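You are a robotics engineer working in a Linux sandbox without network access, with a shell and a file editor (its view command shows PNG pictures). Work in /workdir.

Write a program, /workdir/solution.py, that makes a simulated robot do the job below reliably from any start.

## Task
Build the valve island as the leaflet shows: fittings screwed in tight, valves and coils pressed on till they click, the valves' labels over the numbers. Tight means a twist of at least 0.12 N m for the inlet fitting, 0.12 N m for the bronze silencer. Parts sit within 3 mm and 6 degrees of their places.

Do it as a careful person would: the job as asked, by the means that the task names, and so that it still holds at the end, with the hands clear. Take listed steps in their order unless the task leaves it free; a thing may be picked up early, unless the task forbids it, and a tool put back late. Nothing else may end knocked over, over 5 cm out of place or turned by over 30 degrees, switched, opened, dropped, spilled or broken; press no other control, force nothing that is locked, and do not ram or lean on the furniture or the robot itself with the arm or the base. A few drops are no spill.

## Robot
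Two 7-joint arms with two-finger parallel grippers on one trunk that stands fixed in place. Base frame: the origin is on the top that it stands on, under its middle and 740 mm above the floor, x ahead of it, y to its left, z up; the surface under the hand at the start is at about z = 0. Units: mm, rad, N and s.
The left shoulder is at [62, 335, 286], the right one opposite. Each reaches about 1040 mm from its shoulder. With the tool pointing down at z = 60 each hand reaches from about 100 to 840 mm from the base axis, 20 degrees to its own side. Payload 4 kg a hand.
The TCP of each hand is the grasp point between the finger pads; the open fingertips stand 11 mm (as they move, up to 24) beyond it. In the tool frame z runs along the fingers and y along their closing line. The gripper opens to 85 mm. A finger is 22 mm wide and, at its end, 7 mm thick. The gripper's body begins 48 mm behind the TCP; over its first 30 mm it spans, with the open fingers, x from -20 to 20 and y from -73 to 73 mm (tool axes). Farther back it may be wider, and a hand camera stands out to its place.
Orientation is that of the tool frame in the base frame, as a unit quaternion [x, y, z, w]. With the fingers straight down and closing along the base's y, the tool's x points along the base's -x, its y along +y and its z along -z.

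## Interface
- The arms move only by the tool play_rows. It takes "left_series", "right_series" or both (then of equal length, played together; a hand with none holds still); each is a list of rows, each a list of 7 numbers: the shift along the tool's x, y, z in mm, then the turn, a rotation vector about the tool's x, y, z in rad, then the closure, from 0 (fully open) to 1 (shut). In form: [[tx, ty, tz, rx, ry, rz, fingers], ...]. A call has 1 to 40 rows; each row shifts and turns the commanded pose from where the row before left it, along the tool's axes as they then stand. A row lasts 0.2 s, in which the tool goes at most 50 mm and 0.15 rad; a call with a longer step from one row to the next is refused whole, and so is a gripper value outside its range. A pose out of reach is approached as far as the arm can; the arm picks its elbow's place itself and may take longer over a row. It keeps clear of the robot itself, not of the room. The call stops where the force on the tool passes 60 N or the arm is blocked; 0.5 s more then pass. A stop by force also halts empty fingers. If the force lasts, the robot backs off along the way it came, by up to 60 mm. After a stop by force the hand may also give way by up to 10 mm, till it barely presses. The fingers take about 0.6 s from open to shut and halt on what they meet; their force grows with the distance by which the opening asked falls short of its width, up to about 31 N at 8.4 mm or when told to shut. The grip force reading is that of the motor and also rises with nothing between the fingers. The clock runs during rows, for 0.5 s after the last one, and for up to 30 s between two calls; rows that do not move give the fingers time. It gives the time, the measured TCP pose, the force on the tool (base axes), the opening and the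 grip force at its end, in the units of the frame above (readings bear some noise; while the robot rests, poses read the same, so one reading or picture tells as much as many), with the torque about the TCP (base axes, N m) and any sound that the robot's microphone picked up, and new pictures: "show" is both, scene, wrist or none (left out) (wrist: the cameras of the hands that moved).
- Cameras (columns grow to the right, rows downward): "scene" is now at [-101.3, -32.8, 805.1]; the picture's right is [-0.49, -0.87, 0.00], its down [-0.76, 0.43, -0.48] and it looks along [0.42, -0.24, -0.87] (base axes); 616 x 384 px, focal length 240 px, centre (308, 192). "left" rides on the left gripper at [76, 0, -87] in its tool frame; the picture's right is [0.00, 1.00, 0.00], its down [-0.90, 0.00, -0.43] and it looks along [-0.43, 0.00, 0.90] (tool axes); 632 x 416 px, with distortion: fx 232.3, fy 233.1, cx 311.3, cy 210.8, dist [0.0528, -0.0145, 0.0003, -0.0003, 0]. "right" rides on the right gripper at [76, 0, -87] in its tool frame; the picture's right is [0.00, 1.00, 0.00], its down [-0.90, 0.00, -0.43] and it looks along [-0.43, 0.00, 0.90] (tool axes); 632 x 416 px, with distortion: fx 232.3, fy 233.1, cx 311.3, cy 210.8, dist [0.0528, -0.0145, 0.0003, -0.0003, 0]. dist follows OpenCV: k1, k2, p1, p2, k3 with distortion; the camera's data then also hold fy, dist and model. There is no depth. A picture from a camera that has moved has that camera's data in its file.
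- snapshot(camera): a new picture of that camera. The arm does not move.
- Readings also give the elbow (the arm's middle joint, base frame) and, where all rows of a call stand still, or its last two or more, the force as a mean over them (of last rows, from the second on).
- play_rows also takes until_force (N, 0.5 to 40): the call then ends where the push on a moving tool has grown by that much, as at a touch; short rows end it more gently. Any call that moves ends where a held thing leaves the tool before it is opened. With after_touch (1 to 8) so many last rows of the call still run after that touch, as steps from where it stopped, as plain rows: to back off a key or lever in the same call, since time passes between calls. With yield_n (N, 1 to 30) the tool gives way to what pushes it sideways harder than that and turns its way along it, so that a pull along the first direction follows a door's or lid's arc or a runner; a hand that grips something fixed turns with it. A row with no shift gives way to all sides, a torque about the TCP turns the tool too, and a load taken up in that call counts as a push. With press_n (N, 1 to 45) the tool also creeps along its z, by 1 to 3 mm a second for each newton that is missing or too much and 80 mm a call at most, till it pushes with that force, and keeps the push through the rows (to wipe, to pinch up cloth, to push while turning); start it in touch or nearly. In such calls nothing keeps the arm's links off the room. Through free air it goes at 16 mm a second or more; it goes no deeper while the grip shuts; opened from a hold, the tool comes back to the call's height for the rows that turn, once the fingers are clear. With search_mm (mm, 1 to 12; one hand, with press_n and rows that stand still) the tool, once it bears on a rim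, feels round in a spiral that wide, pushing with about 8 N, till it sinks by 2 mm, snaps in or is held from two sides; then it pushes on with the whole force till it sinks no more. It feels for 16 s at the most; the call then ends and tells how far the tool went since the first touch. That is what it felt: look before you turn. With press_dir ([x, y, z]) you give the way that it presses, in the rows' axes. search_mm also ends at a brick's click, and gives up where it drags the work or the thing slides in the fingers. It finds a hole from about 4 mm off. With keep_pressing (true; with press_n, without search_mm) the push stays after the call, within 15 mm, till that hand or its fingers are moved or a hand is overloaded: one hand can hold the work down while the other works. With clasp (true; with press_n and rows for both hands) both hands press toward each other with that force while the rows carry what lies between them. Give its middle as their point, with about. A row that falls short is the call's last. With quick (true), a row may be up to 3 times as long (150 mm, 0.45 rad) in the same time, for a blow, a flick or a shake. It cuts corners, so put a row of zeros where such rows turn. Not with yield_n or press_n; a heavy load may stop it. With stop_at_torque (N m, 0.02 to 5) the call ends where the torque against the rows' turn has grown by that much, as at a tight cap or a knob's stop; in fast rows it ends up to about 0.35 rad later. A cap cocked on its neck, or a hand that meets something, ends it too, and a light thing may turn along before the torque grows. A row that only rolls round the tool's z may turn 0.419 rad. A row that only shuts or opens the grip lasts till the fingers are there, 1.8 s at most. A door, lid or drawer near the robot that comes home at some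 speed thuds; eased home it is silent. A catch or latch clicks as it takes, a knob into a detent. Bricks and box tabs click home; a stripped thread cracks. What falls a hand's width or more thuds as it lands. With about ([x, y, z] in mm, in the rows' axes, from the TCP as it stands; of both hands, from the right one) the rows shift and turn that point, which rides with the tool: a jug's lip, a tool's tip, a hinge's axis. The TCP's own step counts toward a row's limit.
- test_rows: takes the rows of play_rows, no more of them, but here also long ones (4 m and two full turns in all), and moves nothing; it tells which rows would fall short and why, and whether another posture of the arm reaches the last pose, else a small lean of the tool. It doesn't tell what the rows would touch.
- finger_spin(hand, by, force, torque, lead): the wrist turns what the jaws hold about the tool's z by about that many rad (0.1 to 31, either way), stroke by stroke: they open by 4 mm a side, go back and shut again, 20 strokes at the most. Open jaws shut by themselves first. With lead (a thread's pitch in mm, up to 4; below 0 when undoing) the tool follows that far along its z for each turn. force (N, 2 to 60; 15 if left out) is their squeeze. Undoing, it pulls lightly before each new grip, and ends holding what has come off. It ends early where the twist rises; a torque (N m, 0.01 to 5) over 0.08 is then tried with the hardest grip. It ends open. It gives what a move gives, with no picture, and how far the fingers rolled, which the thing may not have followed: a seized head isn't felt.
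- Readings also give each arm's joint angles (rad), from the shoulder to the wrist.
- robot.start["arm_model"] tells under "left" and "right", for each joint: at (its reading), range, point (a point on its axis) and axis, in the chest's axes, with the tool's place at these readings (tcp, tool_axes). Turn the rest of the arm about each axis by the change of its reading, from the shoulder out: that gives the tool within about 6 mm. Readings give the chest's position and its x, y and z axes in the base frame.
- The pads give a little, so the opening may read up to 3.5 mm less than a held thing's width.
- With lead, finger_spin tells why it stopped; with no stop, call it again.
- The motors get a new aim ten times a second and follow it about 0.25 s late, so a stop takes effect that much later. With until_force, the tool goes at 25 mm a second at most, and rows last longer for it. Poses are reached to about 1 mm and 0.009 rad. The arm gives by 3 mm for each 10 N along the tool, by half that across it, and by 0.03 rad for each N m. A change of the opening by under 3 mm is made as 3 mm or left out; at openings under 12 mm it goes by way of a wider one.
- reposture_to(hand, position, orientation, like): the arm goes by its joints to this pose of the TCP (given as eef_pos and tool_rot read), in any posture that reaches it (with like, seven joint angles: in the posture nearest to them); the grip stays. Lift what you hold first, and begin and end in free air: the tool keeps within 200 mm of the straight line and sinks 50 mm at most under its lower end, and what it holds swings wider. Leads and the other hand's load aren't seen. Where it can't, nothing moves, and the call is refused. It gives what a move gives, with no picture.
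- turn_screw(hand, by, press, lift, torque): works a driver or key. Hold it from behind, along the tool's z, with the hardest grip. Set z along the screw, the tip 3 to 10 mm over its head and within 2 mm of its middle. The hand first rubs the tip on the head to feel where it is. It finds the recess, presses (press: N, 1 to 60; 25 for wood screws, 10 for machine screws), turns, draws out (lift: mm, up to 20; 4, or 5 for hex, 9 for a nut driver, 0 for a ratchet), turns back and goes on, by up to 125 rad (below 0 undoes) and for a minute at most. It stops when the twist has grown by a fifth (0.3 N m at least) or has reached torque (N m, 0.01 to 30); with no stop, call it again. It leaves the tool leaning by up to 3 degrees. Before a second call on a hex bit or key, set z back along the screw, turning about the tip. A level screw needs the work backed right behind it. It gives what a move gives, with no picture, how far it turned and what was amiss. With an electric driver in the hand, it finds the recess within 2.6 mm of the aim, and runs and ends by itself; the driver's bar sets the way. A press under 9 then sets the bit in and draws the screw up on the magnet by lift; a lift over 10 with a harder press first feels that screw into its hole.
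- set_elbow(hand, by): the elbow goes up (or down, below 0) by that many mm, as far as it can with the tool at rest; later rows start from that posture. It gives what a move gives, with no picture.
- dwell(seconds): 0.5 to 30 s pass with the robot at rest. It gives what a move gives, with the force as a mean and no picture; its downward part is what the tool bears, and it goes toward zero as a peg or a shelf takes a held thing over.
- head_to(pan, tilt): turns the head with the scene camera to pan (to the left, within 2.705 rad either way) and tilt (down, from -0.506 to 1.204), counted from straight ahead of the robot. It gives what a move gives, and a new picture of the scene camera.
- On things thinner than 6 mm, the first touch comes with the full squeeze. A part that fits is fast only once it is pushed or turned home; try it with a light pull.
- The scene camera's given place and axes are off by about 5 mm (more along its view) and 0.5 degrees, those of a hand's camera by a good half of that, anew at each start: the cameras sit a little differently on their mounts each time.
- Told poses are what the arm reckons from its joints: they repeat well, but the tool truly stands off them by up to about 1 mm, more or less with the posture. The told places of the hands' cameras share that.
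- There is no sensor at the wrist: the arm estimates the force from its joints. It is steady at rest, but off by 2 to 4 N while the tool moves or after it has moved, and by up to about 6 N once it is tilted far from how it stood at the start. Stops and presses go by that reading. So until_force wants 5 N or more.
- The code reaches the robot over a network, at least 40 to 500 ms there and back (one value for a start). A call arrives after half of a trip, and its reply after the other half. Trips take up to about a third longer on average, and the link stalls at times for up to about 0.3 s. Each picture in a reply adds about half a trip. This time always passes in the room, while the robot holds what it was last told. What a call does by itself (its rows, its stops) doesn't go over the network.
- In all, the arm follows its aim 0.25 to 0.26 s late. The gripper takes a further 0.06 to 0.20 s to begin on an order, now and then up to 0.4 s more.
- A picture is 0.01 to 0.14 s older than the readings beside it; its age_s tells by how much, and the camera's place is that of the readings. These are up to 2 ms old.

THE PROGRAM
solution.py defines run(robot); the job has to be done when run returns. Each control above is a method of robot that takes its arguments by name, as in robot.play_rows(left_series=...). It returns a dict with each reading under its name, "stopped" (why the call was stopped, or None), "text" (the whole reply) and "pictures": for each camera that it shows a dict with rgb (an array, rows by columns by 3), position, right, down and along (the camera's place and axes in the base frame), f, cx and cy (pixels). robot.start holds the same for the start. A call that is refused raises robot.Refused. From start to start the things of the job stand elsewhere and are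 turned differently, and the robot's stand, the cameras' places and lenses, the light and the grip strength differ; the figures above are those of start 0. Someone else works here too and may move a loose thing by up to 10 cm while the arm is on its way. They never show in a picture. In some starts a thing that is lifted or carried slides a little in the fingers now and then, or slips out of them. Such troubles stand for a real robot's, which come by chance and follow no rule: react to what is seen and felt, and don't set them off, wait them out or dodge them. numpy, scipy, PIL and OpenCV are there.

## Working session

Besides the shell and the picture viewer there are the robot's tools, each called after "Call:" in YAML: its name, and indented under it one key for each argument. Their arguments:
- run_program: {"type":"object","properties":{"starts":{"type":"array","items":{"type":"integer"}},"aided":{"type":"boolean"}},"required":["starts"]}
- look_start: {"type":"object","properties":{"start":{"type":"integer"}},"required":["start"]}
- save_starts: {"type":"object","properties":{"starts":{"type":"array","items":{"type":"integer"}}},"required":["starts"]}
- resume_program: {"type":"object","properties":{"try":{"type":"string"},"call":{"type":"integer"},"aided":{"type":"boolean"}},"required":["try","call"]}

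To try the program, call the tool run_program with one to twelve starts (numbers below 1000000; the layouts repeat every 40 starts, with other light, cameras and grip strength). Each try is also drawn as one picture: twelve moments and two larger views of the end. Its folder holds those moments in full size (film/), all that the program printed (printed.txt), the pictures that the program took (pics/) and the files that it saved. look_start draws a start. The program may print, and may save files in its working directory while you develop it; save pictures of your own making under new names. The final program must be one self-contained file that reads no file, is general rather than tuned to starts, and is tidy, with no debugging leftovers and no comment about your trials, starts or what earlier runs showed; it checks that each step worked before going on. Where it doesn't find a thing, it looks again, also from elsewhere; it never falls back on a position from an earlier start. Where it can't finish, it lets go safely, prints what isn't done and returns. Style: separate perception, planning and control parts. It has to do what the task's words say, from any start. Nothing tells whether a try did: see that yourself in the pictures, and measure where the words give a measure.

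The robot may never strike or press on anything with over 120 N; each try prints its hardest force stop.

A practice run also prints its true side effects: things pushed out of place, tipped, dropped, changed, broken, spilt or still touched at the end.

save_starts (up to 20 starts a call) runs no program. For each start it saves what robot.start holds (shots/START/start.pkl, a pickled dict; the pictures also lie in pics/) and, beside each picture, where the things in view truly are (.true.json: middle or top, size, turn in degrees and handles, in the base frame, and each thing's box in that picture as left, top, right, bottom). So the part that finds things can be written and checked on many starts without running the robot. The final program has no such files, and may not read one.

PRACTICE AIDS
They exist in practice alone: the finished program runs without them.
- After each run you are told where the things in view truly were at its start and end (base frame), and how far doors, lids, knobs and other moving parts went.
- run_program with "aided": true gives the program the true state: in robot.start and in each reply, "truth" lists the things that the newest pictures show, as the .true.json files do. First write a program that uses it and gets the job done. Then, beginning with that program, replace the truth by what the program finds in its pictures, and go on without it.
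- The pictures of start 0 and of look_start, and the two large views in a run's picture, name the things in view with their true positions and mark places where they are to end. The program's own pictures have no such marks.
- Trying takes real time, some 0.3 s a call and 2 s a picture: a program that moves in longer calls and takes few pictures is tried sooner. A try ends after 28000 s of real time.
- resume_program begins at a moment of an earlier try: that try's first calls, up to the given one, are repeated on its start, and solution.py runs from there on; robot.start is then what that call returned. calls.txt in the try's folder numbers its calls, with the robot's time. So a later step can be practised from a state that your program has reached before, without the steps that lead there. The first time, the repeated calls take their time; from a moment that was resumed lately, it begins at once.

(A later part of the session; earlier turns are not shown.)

Call:
run_program:
  starts: [96,160,156,69,70,71,72,73,74,75,77,78]
  aided: true

```text
start 96: the program ran to its end; ended at 1536 s after 679 calls; force stops 0; side effects: none; picture: runs/028_start96/film.png
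truly, at the start (base frame, mm): red valve middle [410.0, -32.0, 10.0], turned 94.0 degrees; white valve middle [412.0, 158.0, 10.0], turned 166.0 degrees; blue valve middle [299.0, 294.0, 10.0], turned 99.0 degrees; yellow valve middle [262.0, 111.0, 10.0], turned -23.0 degrees; green valve middle [147.0, 193.0, 10.0], turned 73.0 degrees; orange valve middle [435.0, 262.0, 10.0], turned 98.0 degrees; solenoid coil middle [51.0, -479.0, 11.0], turned -98.0 degrees; solenoid coil middle [375.0, -289.0, 11.0], turned -45.0 degrees; solenoid coil middle [105.0, -153.0, 11.0], turned -152.0 degrees; solenoid coil middle [337.0, -408.0, 11.0], turned -62.0 degrees; solenoid coil middle [548.0, -401.0, 11.0], turned 60.0 degrees; solenoid coil middle [260.0, -417.0, 11.0], turned -180.0 degrees; solenoid coil middle [217.0, -320.0, 11.0], turned -36.0 degrees; solenoid coil middle [194.0, -266.0, 11.0], turned -175.0 degrees; solenoid coil middle [343.0, -135.0, 11.0], turned 125.0 degrees; inlet fitting middle [454.0, -271.0, 12.0], turned 115.0 degrees
truly, at the end (base frame, mm): red valve middle [265.0, -35.0, 54.0], turned -90.0 degrees; white valve middle [265.0, -73.0, 54.0], turned -90.0 degrees; blue valve middle [265.0, -111.0, 54.0], turned -90.0 degrees; yellow valve middle [265.0, -149.0, 54.0], turned -90.0 degrees; green valve middle [265.0, -187.0, 54.0], turned -90.0 degrees; orange valve middle [265.0, -225.0, 54.0], turned -90.0 degrees; solenoid coil middle [238.0, -225.0, 67.0], turned -7.0 degrees; solenoid coil middle [292.0, -111.0, 67.0], turned -14.0 degrees; solenoid coil middle [238.0, -35.0, 67.0], turned 148.0 degrees; solenoid coil middle [292.0, -187.0, 67.0], turned -91.0 degrees; solenoid coil middle [292.0, -225.0, 67.0], turned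 -151.0 degrees; solenoid coil middle [292.0, -149.0, 67.0], turned 154.0 degrees; solenoid coil middle [238.0, -111.0, 67.0], turned -69.0 degrees; solenoid coil middle [292.0, -73.0, 67.0], turned -116.0 degrees; solenoid coil middle [292.0, -35.0, 67.0], turned 125.0 degrees; inlet fitting middle [265.0, 13.0, 40.0], turned -56.0 degrees
The valve island is built.

start 160: the program ran to its end; ended at 2108 s after 910 calls; force stops 0; side effects: none; picture: runs/028_start160/film.png
truly, at the start (base frame, mm): red valve middle [501.0, -64.0, 10.0], turned -147.0 degrees; white valve middle [145.0, 79.0, 10.0], turned -86.0 degrees; blue valve middle [165.0, -275.0, 10.0], turned 119.0 degrees; yellow valve middle [362.0, -161.0, 10.0], turned -89.0 degrees; green valve middle [280.0, 12.0, 10.0], turned -117.0 degrees; orange valve middle [110.0, -154.0, 10.0], turned -80.0 degrees; solenoid coil middle [450.0, -368.0, 11.0], turned -94.0 degrees; solenoid coil middle [314.0, -587.0, 11.0], turned 12.0 degrees; solenoid coil middle [553.0, -752.0, 11.0], turned -2.0 degrees; solenoid coil middle [433.0, -424.0, 11.0], turned -157.0 degrees; solenoid coil middle [523.0, -666.0, 11.0], turned 146.0 degrees; solenoid coil middle [413.0, -322.0, 11.0], turned 65.0 degrees; inlet fitting middle [462.0, -486.0, 12.0], turned 109.0 degrees; bronze silencer middle [336.0, -368.0, 11.0], turned -51.0 degrees; bronze silencer middle [350.0, -415.0, 11.0], turned 130.0 degrees; valve island leaflet middle [623.0, -406.0, 133.0], turned -94.0 degrees
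truly, at the end (base frame, mm): red valve middle [265.0, -235.0, 54.0], turned -90.0 degrees; white valve middle [265.0, -273.0, 54.0], turned -90.0 degrees; blue valve middle [265.0, -311.0, 54.0], turned -90.0 degrees; yellow valve middle [265.0, -349.0, 54.0], turned -90.0 degrees; green valve middle [265.0, -387.0, 54.0], turned -90.0 degrees; orange valve middle [265.0, -425.0, 54.0], turned -90.0 degrees; solenoid coil middle [238.0, -311.0, 67.0], turned -137.0 degrees; solenoid coil middle [292.0, -273.0, 67.0], turned -123.0 degrees; solenoid coil middle [292.0, -349.0, 67.0], turned -174.0 degrees; solenoid coil middle [238.0, -425.0, 67.0], turned 137.0 degrees; solenoid coil middle [292.0, -425.0, 67.0], turned 87.0 degrees; solenoid coil middle [292.0, -311.0, 67.0], turned 172.0 degrees; solenoid coil middle [292.0, -387.0, 67.0], turned 177.0 degrees; solenoid coil middle [238.0, -235.0, 67.0], turned 155.0 degrees; solenoid coil middle [292.0, -235.0, 67.0], turned -137.0 degrees; inlet fitting middle [265.0, -187.0, 40.0], turned -151.0 degrees
The valve island is built.

start 156: the program ran to its end; ended at 1858 s after 761 calls; force stops 0; side effects: none; picture: runs/028_start156/film.png
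truly, at the start (base frame, mm): red valve middle [417.0, -145.0, 10.0], turned 94.0 degrees; white valve middle [112.0, 123.0, 10.0], turned 32.0 degrees; blue valve middle [163.0, -117.0, 10.0], turned 14.0 degrees; yellow valve middle [111.0, -16.0, 10.0], turned 12.0 degrees; green valve middle [475.0, 200.0, 10.0], turned -167.0 degrees; orange valve middle [351.0, 44.0, 10.0], turned -159.0 degrees; solenoid coil middle [542.0, -503.0, 11.0], turned 77.0 degrees; solenoid coil middle [333.0, -412.0, 11.0], turned 20.0 degrees; solenoid coil middle [323.0, -331.0, 11.0], turned 171.0 degrees; solenoid coil middle [393.0, -602.0, 11.0], turned -34.0 degrees; solenoid coil middle [454.0, -346.0, 11.0], turned -123.0 degrees; solenoid coil middle [66.0, -498.0, 11.0], turned 2.0 degrees; solenoid coil middle [195.0, -292.0, 11.0], turned 98.0 degrees; solenoid coil middle [109.0, -269.0, 11.0], turned -4.0 degrees; solenoid coil middle [486.0, -507.0, 11.0], turned 149.0 degrees; inlet fitting middle [501.0, -653.0, 12.0], turned 163.0 degrees
truly, at the end (base frame, mm): red valve middle [265.0, -135.0, 54.0], turned -90.0 degrees; white valve middle [265.0, -173.0, 54.0], turned -90.0 degrees; blue valve middle [265.0, -211.0, 54.0], turned -90.0 degrees; yellow valve middle [265.0, -249.0, 54.0], turned -90.0 degrees; green valve middle [265.0, -287.0, 54.0], turned -90.0 degrees; orange valve middle [265.0, -325.0, 54.0], turned -90.0 degrees; solenoid coil middle [292.0, -325.0, 67.0], turned 137.0 degrees; solenoid coil middle [292.0, -135.0, 67.0], turned 29.0 degrees; solenoid coil middle [292.0, -211.0, 67.0], turned 143.0 degrees; solenoid coil middle [238.0, -325.0, 67.0], turned 115.0 degrees; solenoid coil middle [238.0, -211.0, 67.0], turned -96.0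 degrees; solenoid coil middle [292.0, -249.0, 67.0], turned 152.0 degrees; solenoid coil middle [238.0, -135.0, 67.0], turned 105.0 degrees; solenoid coil middle [292.0, -173.0, 67.0], turned 22.0 degrees; solenoid coil middle [292.0, -287.0, 67.0], turned -89.0 degrees; inlet fitting middle [265.0, -87.0, 40.0], turned 18.0 degrees
The valve island is built.

start 69: the program ran to its end; ended at 1683 s after 727 calls; force stops 0; side effects: none; picture: runs/028_start69/film.png
truly, at the start (base frame, mm): red valve middle [445.0, 453.0, 10.0], turned -48.0 degrees; white valve middle [323.0, 192.0, 10.0], turned 176.0 degrees; blue valve middle [344.0, 406.0, 10.0], turned -20.0 degrees; yellow valve middle [324.0, 307.0, 10.0], turned 27.0 degrees; green valve middle [98.0, 179.0, 10.0], turned 0.0 degrees; orange valve middle [173.0, 421.0, 10.0], turned 99.0 degrees; solenoid coil middle [318.0, -286.0, 11.0], turned 11.0 degrees; solenoid coil middle [241.0, -407.0, 11.0], turned 65.0 degrees; solenoid coil middle [345.0, -91.0, 11.0], turned -10.0 degrees; solenoid coil middle [319.0, -16.0, 11.0], turned 57.0 degrees; solenoid coil middle [289.0, -97.0, 11.0], turned 121.0 degrees; solenoid coil middle [323.0, -191.0, 11.0], turned -19.0 degrees; solenoid coil middle [123.0, -96.0, 11.0], turned -17.0 degrees; solenoid coil middle [245.0, -312.0, 11.0], turned 10.0 degrees; inlet fitting middle [350.0, 34.0, 12.0], turned -179.0 degrees; bronze silencer middle [528.0, -117.0, 11.0], turned -41.0 degrees
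truly, at the end (base frame, mm): red valve middle [215.0, 165.0, 54.0], turned -90.0 degrees; white valve middle [215.0, 127.0, 54.0], turned -90.0 degrees; blue valve middle [215.0, 89.0, 54.0], turned -90.0 degrees; yellow valve middle [215.0, 51.0, 54.0], turned -90.0 degrees; green valve middle [215.0, 13.0, 54.0], turned -90.0 degrees; orange valve middle [215.0, -25.0, 54.0], turned -90.0 degrees; solenoid coil middle [242.0, 51.0, 67.0], turned 41.0 degrees; solenoid coil middle [188.0, -25.0, 67.0], turned 4.0 degrees; solenoid coil middle [242.0, 89.0, 67.0], turned -5.0 degrees; solenoid coil middle [188.0, 165.0, 67.0], turned -32.0 degrees; solenoid coil middle [242.0, 165.0, 67.0], turned 61.0 degrees; solenoid coil middle [188.0, 89.0, 67.0], turned 41.0 degrees; solenoid coil middle [242.0, 127.0, 67.0], turned 73.0 degrees; solenoid coil middle [242.0, -25.0, 67.0], turned -111.0 degrees; solenoid coil middle [242.0, 13.0, 67.0], turned 70.0 degrees; inlet fitting middle [215.0, 213.0, 40.0], turned -148.0 degrees
The valve island is built.

start 70: the program ran to its end; ended at 1669 s after 704 calls; force stops 0; side effects: none; picture: runs/028_start70/film.png
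truly, at the start (base frame, mm): red valve middle [200.0, 424.0, 10.0], turned -145.0 degrees; white valve middle [320.0, 532.0, 10.0], turned -1.0 degrees; blue valve middle [391.0, 217.0, 10.0], turned 102.0 degrees; yellow valve middle [375.0, 320.0, 10.0], turned -147.0 degrees; green valve middle [171.0, 265.0, 10.0], turned 75.0 degrees; orange valve middle [113.0, 539.0, 10.0], turned 3.0 degrees; solenoid coil middle [606.0, -43.0, 11.0], turned -111.0 degrees; solenoid coil middle [111.0, 56.0, 11.0], turned 52.0 degrees; solenoid coil middle [273.0, -258.0, 11.0], turned 102.0 degrees; solenoid coil middle [335.0, -123.0, 11.0], turned 58.0 degrees; solenoid coil middle [169.0, 96.0, 11.0], turned 180.0 degrees; solenoid coil middle [427.0, 11.0, 11.0], turned 105.0 degrees; solenoid coil middle [272.0, -46.0, 11.0], turned 90.0 degrees; solenoid coil middle [349.0, 132.0, 11.0], turned 23.0 degrees; solenoid coil middle [98.0, -243.0, 11.0], turned 149.0 degrees; inlet fitting middle [469.0, -180.0, 12.0], turned 35.0 degrees
truly, at the end (base frame, mm): red valve middle [265.0, 265.0, 54.0], turned -90.0 degrees; white valve middle [265.0, 227.0, 54.0], turned -90.0 degrees; blue valve middle [265.0, 189.0, 54.0], turned -90.0 degrees; yellow valve middle [265.0, 151.0, 54.0], turned -90.0 degrees; green valve middle [265.0, 113.0, 54.0], turned -91.0 degrees; orange valve middle [265.0, 75.0, 54.0], turned -90.0 degrees; solenoid coil middle [292.0, 113.0, 67.0], turned -111.0 degrees; solenoid coil middle [292.0, 227.0, 67.0], turned 21.0 degrees; solenoid coil middle [292.0, 75.0, 67.0], turned 162.0 degrees; solenoid coil middle [292.0, 151.0, 67.0], turned 118.0 degrees; solenoid coil middle [238.0, 265.0, 67.0], turned 180.0 degrees; solenoid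 coil middle [292.0, 189.0, 67.0], turned 135.0 degrees; solenoid coil middle [238.0, 189.0, 67.0], turned 150.0 degrees; solenoid coil middle [292.0, 265.0, 67.0], turned -7.0 degrees; solenoid coil middle [238.0, 75.0, 67.0], turned 119.0 degrees; inlet fitting middle [265.0, 313.0, 40.0], turned 156.0 degrees
The valve island is built.

start 71: the program ran to its end; ended at 2223 s after 804 calls; force stops 0; side effects: none; picture: runs/028_start71/film.png
truly, at the start (base frame, mm): red valve middle [553.0, 315.0, 10.0], turned 123.0 degrees; white valve middle [405.0, 90.0, 10.0], turned 28.0 degrees; blue valve middle [174.0, 4.0, 10.0], turned 41.0 degrees; yellow valve middle [192.0, 146.0, 10.0], turned 65.0 degrees; green valve middle [443.0, 216.0, 10.0], turned -168.0 degrees; orange valve middle [248.0, 324.0, 10.0], turned -60.0 degrees; solenoid coil middle [390.0, -130.0, 11.0], turned 12.0 degrees; solenoid coil middle [212.0, -344.0, 11.0], turned 120.0 degrees; solenoid coil middle [275.0, -289.0, 11.0], turned 109.0 degrees; solenoid coil middle [373.0, -295.0, 11.0], turned 24.0 degrees; solenoid coil middle [141.0, -299.0, 11.0], turned 86.0 degrees; solenoid coil middle [516.0, -422.0, 11.0], turned -102.0 degrees; solenoid coil middle [376.0, -173.0, 11.0], turned 11.0 degrees; solenoid coil middle [133.0, -229.0, 11.0], turned -128.0 degrees; solenoid coil middle [325.0, -47.0, 11.0], turned 62.0 degrees; inlet fitting middle [395.0, 22.0, 12.0], turned -177.0 degrees
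truly, at the end (base frame, mm): red valve middle [265.0, 65.0, 54.0], turned -90.0 degrees; white valve middle [265.0, 27.0, 54.0], turned -90.0 degrees; blue valve middle [265.0, -11.0, 54.0], turned -90.0 degrees; yellow valve middle [265.0, -49.0, 54.0], turned -90.0 degrees; green valve middle [265.0, -87.0, 54.0], turned -90.0 degrees; orange valve middle [265.0, -125.0, 54.0], turned -90.0 degrees; solenoid coil middle [238.0, 65.0, 67.0], turned -19.0 degrees; solenoid coil middle [292.0, -125.0, 67.0], turned 179.0 degrees; solenoid coil middle [238.0, -11.0, 67.0], turned 79.0 degrees; solenoid coil middle [292.0, -87.0, 67.0], turned 25.0 degrees; solenoid coil middle [292.0, -49.0, 67.0], turned 117.0 degrees; solenoid coil middle [238.0, -125.0, 67.0], turned -42.0 degrees; solenoid coil middle [292.0, 27.0, 67.0], turned 41.0 degrees; solenoid coil middle [292.0, -11.0, 67.0], turned -68.0 degrees; solenoid coil middle [292.0, 65.0, 67.0], turned 93.0 degrees; inlet fitting middle [265.0, 113.0, 40.0], turned -60.0 degrees
The valve island is built.

start 72: the program ran to its end; ended at 1622 s after 715 calls; force stops 0; side effects: none; picture: runs/028_start72/film.png
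truly, at the start (base frame, mm): red valve middle [247.0, 398.0, 10.0], turned -173.0 degrees; white valve middle [467.0, 476.0, 10.0], turned 85.0 degrees; blue valve middle [365.0, 180.0, 10.0], turned -70.0 degrees; green valve middle [278.0, 607.0, 10.0], turned 20.0 degrees; orange valve middle [375.0, 400.0, 10.0], turned -17.0 degrees; solenoid coil middle [433.0, 24.0, 11.0], turned -119.0 degrees; solenoid coil middle [440.0, 209.0, 11.0], turned -135.0 degrees; solenoid coil middle [376.0, -51.0, 11.0], turned 91.0 degrees; solenoid coil middle [332.0, -48.0, 11.0], turned -132.0 degrees; solenoid coil middle [448.0, -251.0, 11.0], turned 91.0 degrees; solenoid coil middle [150.0, -137.0, 11.0], turned 109.0 degrees; solenoid coil middle [218.0, -68.0, 11.0], turned 65.0 degrees; solenoid coil middle [203.0, 30.0, 11.0], turned 30.0 degrees; solenoid coil middle [171.0, 179.0, 11.0], turned 111.0 degrees; inlet fitting middle [373.0, 57.0, 12.0], turned -68.0 degrees; bronze silencer middle [126.0, 42.0, 11.0], turned 160.0 degrees
truly, at the end (base frame, mm): red valve middle [265.0, 265.0, 54.0], turned -90.0 degrees; white valve middle [265.0, 227.0, 54.0], turned -90.0 degrees; blue valve middle [265.0, 189.0, 54.0], turned -90.0 degrees; yellow valve middle [265.0, 151.0, 54.0], turned -90.0 degrees; green valve middle [265.0, 114.0, 54.0], turned -90.0 degrees; orange valve middle [265.0, 75.0, 54.0], turned -90.0 degrees; solenoid coil middle [292.0, 189.0, 67.0], turned -89.0 degrees; solenoid coil middle [292.0, 227.0, 67.0], turned -105.0 degrees; solenoid coil middle [292.0, 114.0, 67.0], turned 124.0 degrees; solenoid coil middle [238.0, 189.0, 67.0], turned -72.0 degrees; solenoid coil middle [238.0, 75.0, 67.0], turned 121.0 degrees; solenoid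 coil middle [292.0, 75.0, 67.0], turned 169.0 degrees; solenoid coil middle [292.0, 151.0, 67.0], turned 125.0 degrees; solenoid coil middle [292.0, 265.0, 67.0], turned 67.0 degrees; solenoid coil middle [238.0, 265.0, 67.0], turned 79.0 degrees; inlet fitting middle [265.0, 313.0, 40.0], turned 153.0 degrees
The valve island is built.

start 73: the program ran to its end; ended at 1733 s after 706 calls; force stops 0; side effects: none; picture: runs/028_start73/film.png
truly, at the start (base frame, mm): red valve middle [71.0, 192.0, 10.0], turned 29.0 degrees; white valve middle [338.0, 329.0, 10.0], turned -74.0 degrees; blue valve middle [351.0, 182.0, 10.0], turned 98.0 degrees; yellow valve middle [474.0, 373.0, 10.0], turned 168.0 degrees; green valve middle [481.0, 505.0, 10.0], turned -18.0 degrees; orange valve middle [453.0, 219.0, 10.0], turned -42.0 degrees; solenoid coil middle [256.0, -108.0, 11.0], turned -178.0 degrees; solenoid coil middle [328.0, -90.0, 11.0], turned -117.0 degrees; solenoid coil middle [130.0, -251.0, 11.0], turned 103.0 degrees; solenoid coil middle [423.0, -261.0, 11.0], turned 143.0 degrees; solenoid coil middle [202.0, -143.0, 11.0], turned 82.0 degrees; solenoid coil middle [303.0, -169.0, 11.0], turned -39.0 degrees; solenoid coil middle [339.0, 93.0, 11.0], turned -29.0 degrees; solenoid coil middle [462.0, 3.0, 11.0], turned 85.0 degrees; solenoid coil middle [351.0, 30.0, 11.0], turned 144.0 degrees; inlet fitting middle [418.0, 27.0, 12.0], turned 115.0 degrees
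truly, at the end (base frame, mm): red valve middle [265.0, 265.0, 54.0], turned -90.0 degrees; white valve middle [265.0, 227.0, 54.0], turned -91.0 degrees; blue valve middle [265.0, 189.0, 54.0], turned -91.0 degrees; yellow valve middle [265.0, 151.0, 54.0], turned -91.0 degrees; green valve middle [265.0, 113.0, 54.0], turned -90.0 degrees; orange valve middle [265.0, 75.0, 54.0], turned -91.0 degrees; solenoid coil middle [238.0, 189.0, 67.0], turned -88.0 degrees; solenoid coil middle [292.0, 188.0, 67.0], turned -58.0 degrees; solenoid coil middle [238.0, 75.0, 67.0], turned 72.0 degrees; solenoid coil middle [292.0, 75.0, 67.0], turned -128.0 degrees; solenoid coil middle [292.0, 150.0, 67.0], turned 142.0 degrees; solenoid coil middle [292.0, 113.0, 67.0], turned -39.0 degrees; solenoid coil middle [292.0, 265.0, 67.0], turned -61.0 degrees; solenoid coil middle [292.0, 227.0, 67.0], turned 145.0 degrees; solenoid coil middle [238.0, 265.0, 67.0], turned 174.0 degrees; inlet fitting middle [265.0, 313.0, 40.0], turned -47.0 degrees
The valve island is built.

start 74: the program ran to its end; ended at 1932 s after 768 calls; force stops 0; side effects: none; picture: runs/028_start74/film.png
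truly, at the start (base frame, mm): red valve middle [138.0, 246.0, 10.0], turned -41.0 degrees; white valve middle [332.0, 285.0, 10.0], turned -114.0 degrees; blue valve middle [357.0, -144.0, 10.0], turned -59.0 degrees; yellow valve middle [390.0, 4.0, 10.0], turned 74.0 degrees; green valve middle [407.0, 130.0, 10.0], turned -82.0 degrees; orange valve middle [458.0, 219.0, 10.0], turned -141.0 degrees; solenoid coil middle [190.0, -94.0, 11.0], turned 169.0 degrees; solenoid coil middle [384.0, -462.0, 11.0], turned -177.0 degrees; solenoid coil middle [305.0, -296.0, 11.0], turned 116.0 degrees; solenoid coil middle [170.0, -39.0, 11.0], turned 174.0 degrees; solenoid coil middle [438.0, -195.0, 11.0], turned 160.0 degrees; solenoid coil middle [309.0, -466.0, 11.0], turned 26.0 degrees; solenoid coil middle [201.0, -415.0, 11.0], turned -63.0 degrees; solenoid coil middle [490.0, -457.0, 11.0], turned 164.0 degrees; inlet fitting middle [435.0, -87.0, 12.0], turned -172.0 degrees; bronze silencer middle [608.0, -369.0, 11.0], turned -78.0 degrees
truly, at the end (base frame, mm): red valve middle [265.0, 65.0, 54.0], turned -90.0 degrees; white valve middle [265.0, 27.0, 54.0], turned -90.0 degrees; blue valve middle [265.0, -11.0, 54.0], turned -90.0 degrees; yellow valve middle [265.0, -49.0, 54.0], turned -90.0 degrees; green valve middle [265.0, -87.0, 54.0], turned -90.0 degrees; orange valve middle [265.0, -125.0, 54.0], turned -90.0 degrees; solenoid coil middle [292.0, 65.0, 67.0], turned 110.0 degrees; solenoid coil middle [292.0, -125.0, 67.0], turned -177.0 degrees; solenoid coil middle [292.0, -11.0, 67.0], turned 146.0 degrees; solenoid coil middle [238.0, 65.0, 67.0], turned 174.0 degrees; solenoid coil middle [292.0, 27.0, 67.0], turned -139.0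 degrees; solenoid coil middle [292.0, -49.0, 67.0], turned -174.0 degrees; solenoid coil middle [292.0, -87.0, 67.0], turned 116.0 degrees; solenoid coil middle [238.0, -11.0, 67.0], turned -63.0 degrees; solenoid coil middle [238.0, -125.0, 67.0], turned 164.0 degrees; inlet fitting middle [265.0, 113.0, 40.0], turned -140.0 degrees
The valve island is built.

start 75: the program ran to its end; ended at 2010 s after 825 calls; force stops 0; side effects: none; picture: runs/028_start75/film.png
truly, at the start (base frame, mm): red valve middle [446.0, -11.0, 10.0], turned 169.0 degrees; white valve middle [230.0, 157.0, 10.0], turned 167.0 degrees; blue valve middle [130.0, -57.0, 10.0], turned -32.0 degrees; yellow valve middle [409.0, 123.0, 10.0], turned -151.0 degrees; green valve middle [135.0, 91.0, 10.0], turned -90.0 degrees; orange valve middle [234.0, 246.0, 10.0], turned 44.0 degrees; solenoid coil middle [244.0, -333.0, 11.0], turned -178.0 degrees; solenoid coil middle [373.0, -104.0, 11.0], turned -31.0 degrees; solenoid coil middle [72.0, -248.0, 11.0], turned -49.0 degrees; solenoid coil middle [163.0, -199.0, 11.0], turned 18.0 degrees; solenoid coil middle [153.0, -348.0, 11.0], turned -88.0 degrees; solenoid coil middle [350.0, -444.0, 11.0], turned -164.0 degrees; solenoid coil middle [406.0, -211.0, 11.0], turned 165.0 degrees; solenoid coil middle [474.0, -411.0, 11.0], turned -122.0 degrees; inlet fitting middle [383.0, -512.0, 12.0], turned -163.0 degrees; bronze silencer middle [425.0, -575.0, 11.0], turned -130.0 degrees
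truly, at the end (base frame, mm): red valve middle [265.0, -35.0, 54.0], turned -90.0 degrees; white valve middle [265.0, -73.0, 54.0], turned -90.0 degrees; blue valve middle [265.0, -111.0, 54.0], turned -90.0 degrees; yellow valve middle [265.0, -149.0, 54.0], turned -90.0 degrees; green valve middle [265.0, -187.0, 54.0], turned -90.0 degrees; orange valve middle [265.0, -225.0, 54.0], turned -90.0 degrees; solenoid coil middle [292.0, -111.0, 67.0], turned -118.0 degrees; solenoid coil middle [292.0, -225.0, 67.0], turned 8.0 degrees; solenoid coil middle [238.0, -35.0, 67.0], turned -31.0 degrees; solenoid coil middle [238.0, -111.0, 67.0], turned -49.0 degrees; solenoid coil middle [292.0, -35.0, 67.0], turned 48.0 degrees; solenoid coil middle [292.0, -149.0, 67.0], turned -56.0 degrees; solenoid coil middle [238.0, -225.0, 67.0], turned -103.0 degrees; solenoid coil middle [292.0, -73.0, 67.0], turned -160.0 degrees; solenoid coil middle [292.0, -187.0, 67.0], turned -44.0 degrees; inlet fitting middle [265.0, 13.0, 40.0], turned -174.0 degrees
The valve island is built.

start 77: the program ran to its end; ended at 1720 s after 682 calls; force stops 0; side effects: none; picture: runs/028_start77/film.png
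truly, at the start (base frame, mm): red valve middle [90.0, 108.0, 10.0], turned -93.0 degrees; white valve middle [310.0, 351.0, 10.0], turned 107.0 degrees; blue valve middle [319.0, 196.0, 10.0], turned 168.0 degrees; yellow valve middle [332.0, 71.0, 10.0], turned -33.0 degrees; green valve middle [188.0, 250.0, 10.0], turned 145.0 degrees; orange valve middle [462.0, 385.0, 10.0], turned 146.0 degrees; solenoid coil middle [383.0, -101.0, 11.0], turned 113.0 degrees; solenoid coil middle [98.0, -223.0, 11.0], turned -154.0 degrees; solenoid coil middle [332.0, -159.0, 11.0], turned -128.0 degrees; solenoid coil middle [276.0, -145.0, 11.0], turned -10.0 degrees; solenoid coil middle [274.0, -63.0, 11.0], turned 29.0 degrees; solenoid coil middle [238.0, -196.0, 11.0], turned -173.0 degrees; solenoid coil middle [146.0, -111.0, 11.0], turned 112.0 degrees; solenoid coil middle [203.0, -284.0, 11.0], turned 127.0 degrees; solenoid coil middle [26.0, -208.0, 11.0], turned -53.0 degrees; inlet fitting middle [506.0, -398.0, 12.0], turned 4.0 degrees
truly, at the end (base frame, mm): red valve middle [215.0, 115.0, 54.0], turned -90.0 degrees; white valve middle [215.0, 77.0, 54.0], turned -90.0 degrees; blue valve middle [215.0, 39.0, 54.0], turned -90.0 degrees; yellow valve middle [215.0, 1.0, 54.0], turned -90.0 degrees; green valve middle [215.0, -37.0, 54.0], turned -90.0 degrees; orange valve middle [215.0, -75.0, 54.0], turned -90.0 degrees; solenoid coil middle [242.0, 39.0, 67.0], turned 144.0 degrees; solenoid coil middle [242.0, -37.0, 67.0], turned -93.0 degrees; solenoid coil middle [188.0, 39.0, 67.0], turned -129.0 degrees; solenoid coil middle [242.0, 77.0, 67.0], turned -40.0 degrees; solenoid coil middle [242.0, 115.0, 67.0], turned -1.0 degrees; solenoid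 coil middle [242.0, 1.0, 67.0], turned -172.0 degrees; solenoid coil middle [188.0, 114.0, 67.0], turned -158.0 degrees; solenoid coil middle [242.0, -75.0, 67.0], turned 158.0 degrees; solenoid coil middle [188.0, -75.0, 67.0], turned -50.0 degrees; inlet fitting middle [215.0, 163.0, 40.0], turned -98.0 degrees
The valve island is built.

start 78: the program ran to its end; ended at 1942 s after 926 calls; force stops 0; side effects: none; picture: runs/028_start78/film.png
truly, at the start (base frame, mm): red valve middle [284.0, 351.0, 10.0], turned 69.0 degrees; white valve middle [155.0, 267.0, 10.0], turned 80.0 degrees; blue valve middle [338.0, 217.0, 10.0], turned -43.0 degrees; yellow valve middle [190.0, 452.0, 10.0], turned 172.0 degrees; green valve middle [454.0, 400.0, 10.0], turned 133.0 degrees; orange valve middle [455.0, 199.0, 10.0], turned -82.0 degrees; solenoid coil middle [324.0, 31.0, 11.0], turned -22.0 degrees; solenoid coil middle [67.0, -237.0, 11.0], turned 23.0 degrees; solenoid coil middle [352.0, -221.0, 11.0], turned -144.0 degrees; solenoid coil middle [362.0, -312.0, 11.0], turned 155.0 degrees; solenoid coil middle [310.0, -195.0, 11.0], turned -83.0 degrees; solenoid coil middle [335.0, -268.0, 11.0], turned -111.0 degrees; solenoid coil middle [469.0, -17.0, 11.0], turned -98.0 degrees; solenoid coil middle [259.0, -204.0, 11.0], turned 139.0 degrees; solenoid coil middle [116.0, -48.0, 11.0], turned 112.0 degrees; inlet fitting middle [391.0, 5.0, 12.0], turned 140.0 degrees
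truly, at the end (base frame, mm): red valve middle [265.0, 165.0, 54.0], turned -90.0 degrees; white valve middle [265.0, 127.0, 54.0], turned -90.0 degrees; blue valve middle [265.0, 89.0, 54.0], turned -90.0 degrees; yellow valve middle [265.0, 51.0, 54.0], turned -90.0 degrees; green valve middle [265.0, 13.0, 54.0], turned -90.0 degrees; orange valve middle [265.0, -25.0, 54.0], turned -90.0 degrees; solenoid coil middle [292.0, 165.0, 67.0], turned -52.0 degrees; solenoid coil middle [292.0, 51.0, 67.0], turned 50.0 degrees; solenoid coil middle [292.0, 89.0, 67.0], turned -84.0 degrees; solenoid coil middle [292.0, 13.0, 67.0], turned -175.0 degrees; solenoid coil middle [238.0, -25.0, 67.0], turned -95.0 degrees; solenoid coil middle [238.0, 89.0, 67.0], turned -112.0 degrees; solenoid coil middle [238.0, 165.0, 67.0], turned -100.0 degrees; solenoid coil middle [292.0, 127.0, 67.0], turned -131.0 degrees; solenoid coil middle [292.0, -25.0, 67.0], turned -72.0 degrees; inlet fitting middle [265.0, 213.0, 40.0], turned -27.0 degrees
The valve island is built.
```

```bash
cd /workdir && for s in 96 160 156 69 70 71 72 73 74 75 77 78; do echo "== $s"; grep -E '>> Setback|REFUSED|FALLEN|HEMMED|SEARCH|END' runs/028_start$s/log.txt | cut -c1-150; done; ls runs/028_start96 | head -20; ls runs/028_start96/film
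```

```text
== 96
END cpu 150
== 160
>> Setback: the right hand fell short: stopped in row 1 (right hand): the held thing left the tool; the commanded pose is now the measured one
SEARCH inlet fitting
    FALLEN inlet fitting [ 264.  -414.4   45. ] []
SEARCH inlet fitting
>> Setback: the inlet fitting is not where it was
SEARCH inlet fitting
    FALLEN inlet fitting [ 264.  -414.4   45. ] []
    FALLEN inlet fitting [ 263.8 -244.4   45. ] [('[ 260.  -181.    41.5] z[-0.87, 0.48, -0.02] x63', 0.42)]
SEARCH inlet fitting
  REFUSED right reposture_to was refused: it found no way there; nothing moved [341.5, -373.5, 93.4] [-0.41, 0.65, -0.01, 1.92, -0.25, 1.1, -0.26] [42
>> Setback: the right arm did not reach its posture: stopped (right hand): the held thing left the tool; the commanded pose is now the measured one
SEARCH silencer
  REFUSED right reposture_to was refused: it found no way there; nothing moved [298.7, -771.3, 106.2] [-1.29, 0.52, -0.11, 2.14, 1.5, -0.16, 0.52] [43
  REFUSED right reposture_to was refused: it found no way there; nothing moved [298.7, -771.3, 106.2] [-1.29, 0.52, -0.11, 2.14, 1.5, -0.16, 0.52] [43
  REFUSED right reposture_to was refused: it found no way there; nothing moved [298.7, -771.3, 106.2] [-1.29, 0.52, -0.11, 2.14, 1.5, -0.16, 0.52] [43
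>> Setback: no place was found for the silencer
>> Setback: no place was found for the silencer
>> Setback: the right arm did not reach its posture: stopped (right hand): the held thing left the tool; the commanded pose is now the measured one
SEARCH red valve
>> Setback: the right arm did not reach its posture: stopped (right hand): the held thing left the tool; the commanded pose is now the measured one
SEARCH red valve
>> Setback: the fingers missed the yellow valve
SEARCH yellow valve
>> Setback: the left hand fell short: stopped in row 4 (left hand): the held thing left the tool; the commanded pose is now the measured one
SEARCH green valve
>> Setback: the right hand fell short: stopped in row 4 (right hand): the held thing left the tool; the commanded pose is now the measured one
SEARCH coil
END cpu 239
== 156
>> Setback: the right arm did not reach its posture: stopped (right hand): the held thing left the tool; the commanded pose is now the measured one
SEARCH inlet fitting
SEARCH inlet fitting
  REFUSED left reposture_to was refused: it found no way there; nothing moved [308.0, -497.6, 92.6] [1.24, 1.27, -0.42, 0.53, 0.68, 0.88, 2.61] [431.0
>> Setback: the coil is not where it was
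SEARCH coil
>> Setback: the right arm did not reach its posture: stopped (right hand): the held thing left the tool; the commanded pose is now the measured one
SEARCH coil
>> Setback: the coil wants another grasp
>> Setback: the coil wants another grasp
END cpu 189
== 69
  REFUSED right reposture_to was refused: it found no way there; nothing moved [338.2, 34.5, 184.5] [1.03, 0.39, -0.2, 1.92, 0.7, 0.79, 1.46] [372.0, 
  REFUSED right reposture_to was refused: it found no way there; nothing moved [210.6, -173.6, 92.6] [1.06, 0.57, -0.03, 2.13, 0.26, 0.98, 0.18] [372.
  REFUSED right reposture_to was refused: it found no way there; nothing moved [500.3, -267.5, 93.8] [-0.17, 0.84, 0.0, 1.51, -0.48, 1.26, -0.62] [243
>> Setback: the fingers missed the coil
SEARCH coil
END cpu 167
== 70
>> Setback: no place was found for the silencer
>> Setback: no place was found for the silencer
>> Setback: the white valve is not where it was
SEARCH white valve
>> Setback: the blue valve wants another grasp
  REFUSED left reposture_to was refused: it found no way there; nothing moved [245.8, 485.6, 88.6] [-1.1, 0.98, 0.84, 2.42, -1.09, 1.5, -2.72] [230.0,
END cpu 178
== 71
>> Setback: the inlet fitting wants another grasp
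  REFUSED right reposture_to was refused: it found no way there; nothing moved [377.5, 20.5, 182.7] [1.29, 0.45, 0.01, 2.12, -1.86, -0.76, 0.84] [303.
  REFUSED right reposture_to was refused: it found no way there; nothing moved [377.5, 20.5, 182.7] [1.29, 0.45, 0.01, 2.12, -1.86, -0.76, 0.84] [361.
  REFUSED right reposture_to was refused: it found no way there; nothing moved [377.5, 20.5, 182.7] [1.29, 0.45, 0.01, 2.12, -1.86, -0.76, 0.84] [303.
  REFUSED right reposture_to was refused: it found no way there; nothing moved [377.5, 20.5, 182.7] [1.29, 0.45, 0.01, 2.12, -1.86, -0.76, 0.84] [361.
  REFUSED right reposture_to was refused: it found no way there; nothing moved [377.5, 20.5, 182.7] [1.29, 0.45, 0.01, 2.12, -1.86, -0.76, 0.84] [303.
  REFUSED right reposture_to was refused: it found no way there; nothing moved [377.5, 20.5, 182.7] [1.29, 0.45, 0.01, 2.12, -1.86, -0.76, 0.84] [361.
  REFUSED right reposture_to was refused: it found no way there; nothing moved [360.5, 198.2, 112.0] [1.0, 0.64, -0.05, 1.89, -1.62, 0.0, 0.09] [303.0
  REFUSED right reposture_to was refused: it found no way there; nothing moved [360.5, 198.2, 112.0] [1.0, 0.64, -0.05, 1.89, -1.62, 0.0, 0.09] [333.0
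SEARCH white valve
>> Setback: the silencer wants another grasp
>> Setback: the fingers missed the silencer
SEARCH silencer
  REFUSED right reposture_to was refused: it found no way there; nothing moved [552.9, -98.5, 457.2] [0.34, -0.06, -0.06, 2.02, -1.05, 0.09, 0.47] [42
  REFUSED right reposture_to was refused: it found no way there; nothing moved [552.9, -98.5, 457.2] [0.34, -0.06, -0.06, 2.02, -1.05, 0.09, 0.47] [57
  REFUSED right reposture_to was refused: it found no way there; nothing moved [552.9, -98.5, 457.2] [0.34, -0.06, -0.06, 2.02, -1.05, 0.09, 0.47] [42
  REFUSED right reposture_to was refused: it found no way there; nothing moved [552.9, -98.5, 457.2] [0.34, -0.06, -0.06, 2.02, -1.05, 0.09, 0.47] [58
  REFUSED right reposture_to was refused: it found no way there; nothing moved [552.9, -98.5, 457.2] [0.34, -0.06, -0.06, 2.02, -1.05, 0.09, 0.47] [42
  REFUSED right reposture_to was refused: it found no way there; nothing moved [552.9, -98.5, 457.2] [0.34, -0.06, -0.06, 2.02, -1.05, 0.09, 0.47] [57
>> Setback: the left hand fell short: stopped in row 4 (left hand): the held thing left the tool; the commanded pose is now the measured one
SEARCH silencer
    FALLEN silencer [ 265.9 -114.9   45. ] [('[ 241.1 -172.9   30. ] z[0.0, 0.0, 1.0] x17', 0.33)]
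SEARCH silencer
>> Setback: the coil wants another grasp
>> Setback: the coil wants another grasp
END cpu 216
== 72
SEARCH red valve
>> Setback: the right hand fell short: stopped in row 4 (right hand): the held thing left the tool; the commanded pose is now the measured one
SEARCH silencer
  REFUSED right reposture_to was refused: it found no way there; nothing moved [296.0, -121.1, 183.3] [0.64, 0.58, -0.02, 1.66, -0.05, 1.46, -0.1] [42
>> Setback: the red valve wants another grasp
>> Setback: the left hand fell short: stopped in row 4 (left hand): the held thing left the tool; the commanded pose is now the measured one
SEARCH yellow valve
>> Setback: the left arm did not reach its posture: stopped (left hand): the held thing left the tool; the commanded pose is now the measured one
SEARCH yellow valve
SEARCH yellow valve
>> Setback: the left hand fell short: stopped in row 4 (left hand): the held thing left the tool; the commanded pose is now the measured one
SEARCH green valve
>> Setback: the left hand fell short: stopped in row 4 (left hand): the held thing left the tool; the commanded pose is now the measured one
SEARCH orange valve
END cpu 165
== 73
  REFUSED right reposture_to was refused: it found no way there; nothing moved [397.9, 103.1, 93.4] [1.13, 1.03, -0.03, 1.03, 0.45, 1.48, 0.75] [420.0
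END cpu 226
== 74
>> Setback: no place was found for the inlet fitting
>> Setback: no place was found for the inlet fitting
>> Setback: no place was found for the inlet fitting
>> Setback: no place was found for the inlet fitting
>> Setback: no place was found for the inlet fitting
>> Setback: no place was found for the inlet fitting
>> Setback: no place was found for the inlet fitting
  REFUSED right reposture_to was refused: it found no way there; nothing moved [608.7, -376.3, 92.6] [-0.35, 0.98, -0.0, 1.14, -0.48, 1.36, -0.84] [23
>> Setback: the blue valve wants another grasp
>> Setback: the yellow valve wants another grasp
>> Setback: the orange valve wants another grasp
  REFUSED right reposture_to was refused: it found no way there; nothing moved [428.4, 196.9, 91.7] [0.62, 0.8, -0.19, 1.82, -1.82, 0.36, -0.7] [142.0
END cpu 280
== 75
  REFUSED left reposture_to was refused: it found no way there; nothing moved [374.6, -485.1, 253.2] [1.4, 1.02, 0.7, 0.79, -0.97, 0.77, -2.58] [416.0
>> Setback: the white valve wants another grasp
>> Setback: the left hand fell short: stopped in row 3 (left hand): the held thing left the tool; the commanded pose is now the measured one
SEARCH blue valve
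  REFUSED left reposture_to was refused: it found no way there; nothing moved [141.6, -25.5, 183.1] [0.44, 0.53, -0.62, 1.93, -0.35, 0.97, 2.06] [64.0
>> Setback: no place was found to look from
>> Setback: no place was found to look from
>> Setback: the left hand fell short: stopped in row 4 (left hand): the held thing left the tool; the commanded pose is now the measured one
SEARCH green valve
>> Setback: the left hand fell short: stopped in row 4 (left hand): the held thing left the tool; the commanded pose is now the measured one
SEARCH green valve
>> Setback: the green valve did not click
>> Setback: the left arm did not reach its posture: stopped (left hand): the held thing left the tool; the commanded pose is now the measured one
SEARCH orange valve
>> Setback: the left hand fell short: stopped in row 4 (left hand): the held thing left the tool; the commanded pose is now the measured one
SEARCH coil
END cpu 263
== 77
>> Setback: the inlet fitting is not where it was
SEARCH inlet fitting
  REFUSED left reposture_to was refused: it found no way there; nothing moved [331.4, -32.8, 92.9] [1.23, 0.79, -0.01, 1.58, 0.53, 1.14, 0.7] [363.0, 
  REFUSED left reposture_to was refused: it found no way there; nothing moved [127.8, 106.7, 93.1] [0.67, 0.74, -0.59, 1.99, 0.16, 1.09, 2.6] [403.0, 
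>> Setback: the right arm did not reach its posture: stopped (right hand): the held thing left the tool; the commanded pose is now the measured one
SEARCH blue valve
SEARCH blue valve
  REFUSED right reposture_to was refused: it found no way there; nothing moved [422.1, 319.8, 370.2] [0.91, 0.5, -0.3, 1.48, 0.98, 0.28, 0.77] [401.0,
  REFUSED right reposture_to was refused: it found no way there; nothing moved [215.0, -38.0, 134.5] [1.01, 0.32, -0.08, 2.13, 0.04, 0.7, 2.03] [384.0
  REFUSED right reposture_to was refused: it found no way there; nothing moved [340.4, 192.4, 118.4] [1.23, 0.76, -0.01, 1.41, 0.41, 0.88, 1.83] [384.
  REFUSED right reposture_to was refused: it found no way there; nothing moved [340.4, 192.4, 118.4] [1.23, 0.76, -0.01, 1.41, 0.41, 0.88, 1.83] [384.
  REFUSED right reposture_to was refused: it found no way there; nothing moved [340.4, 192.4, 118.4] [1.23, 0.76, -0.01, 1.41, 0.41, 0.88, 1.83] [384.
  REFUSED right reposture_to was refused: it found no way there; nothing moved [373.7, 301.6, 110.9] [1.31, 0.98, -0.02, 1.06, 0.65, 0.98, 1.7] [384.0
  REFUSED right reposture_to was refused: it found no way there; nothing moved [381.7, 351.6, 110.8] [1.36, 1.1, -0.01, 0.87, 0.74, 1.03, 1.64] [384.0
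>> Setback: the right hand fell short: out of reach
END cpu 182
== 78
  REFUSED left reposture_to was refused: it found no way there; nothing moved [158.0, -213.9, 132.5] [1.09, 0.64, -0.63, 1.95, 1.45, 0.61, 1.42] [271.
  REFUSED left reposture_to was refused: it found no way there; nothing moved [295.9, 390.2, 182.6] [-1.9, 0.74, -1.23, 2.27, -0.09, 0.82, 1.9] [132.0
>> Setback: the right hand fell short: stopped in row 4 (right hand): the held thing left the tool; the commanded pose is now the measured one
SEARCH white valve
>> Setback: the left hand fell short: stopped in row 4 (left hand): the held thing left the tool; the commanded pose is now the measured one
SEARCH white valve
>> Setback: the left hand fell short: stopped in row 2 (left hand): the held thing left the tool; the commanded pose is now the measured one
SEARCH yellow valve
SEARCH yellow valve
>> Setback: the right hand fell short: stopped in row 4 (right hand): the held thing left the tool; the commanded pose is now the measured one
SEARCH coil
>> Setback: the right arm did not reach its posture: stopped (right hand): the held thing left the tool; the commanded pose is now the measured one
SEARCH coil
>> Setback: the right arm did not reach its posture: stopped (right hand): the held thing left the tool; the commanded pose is now the measured one
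SEARCH coil
>> Setback: the coil wants another grasp
SEARCH coil
END cpu 249
bench.pkl
calls.txt
film
film.png
log.txt
pics
printed.txt
solution.py
v0012.pkl
v0014.pkl
v0019.pkl
v0026.pkl
v0032.pkl
v0041.pkl
v0048.pkl
v0053.pkl
v0059.pkl
v0069.pkl
v0077.pkl
v0087.pkl
00_0s.png
01_44s.png
02_91s.png
03_141s.png
04_342s.png
05_562s.png
06_865s.png
07_1003s.png
08_1127s.png
09_1249s.png
10_1386s.png
11_1536s.png
```

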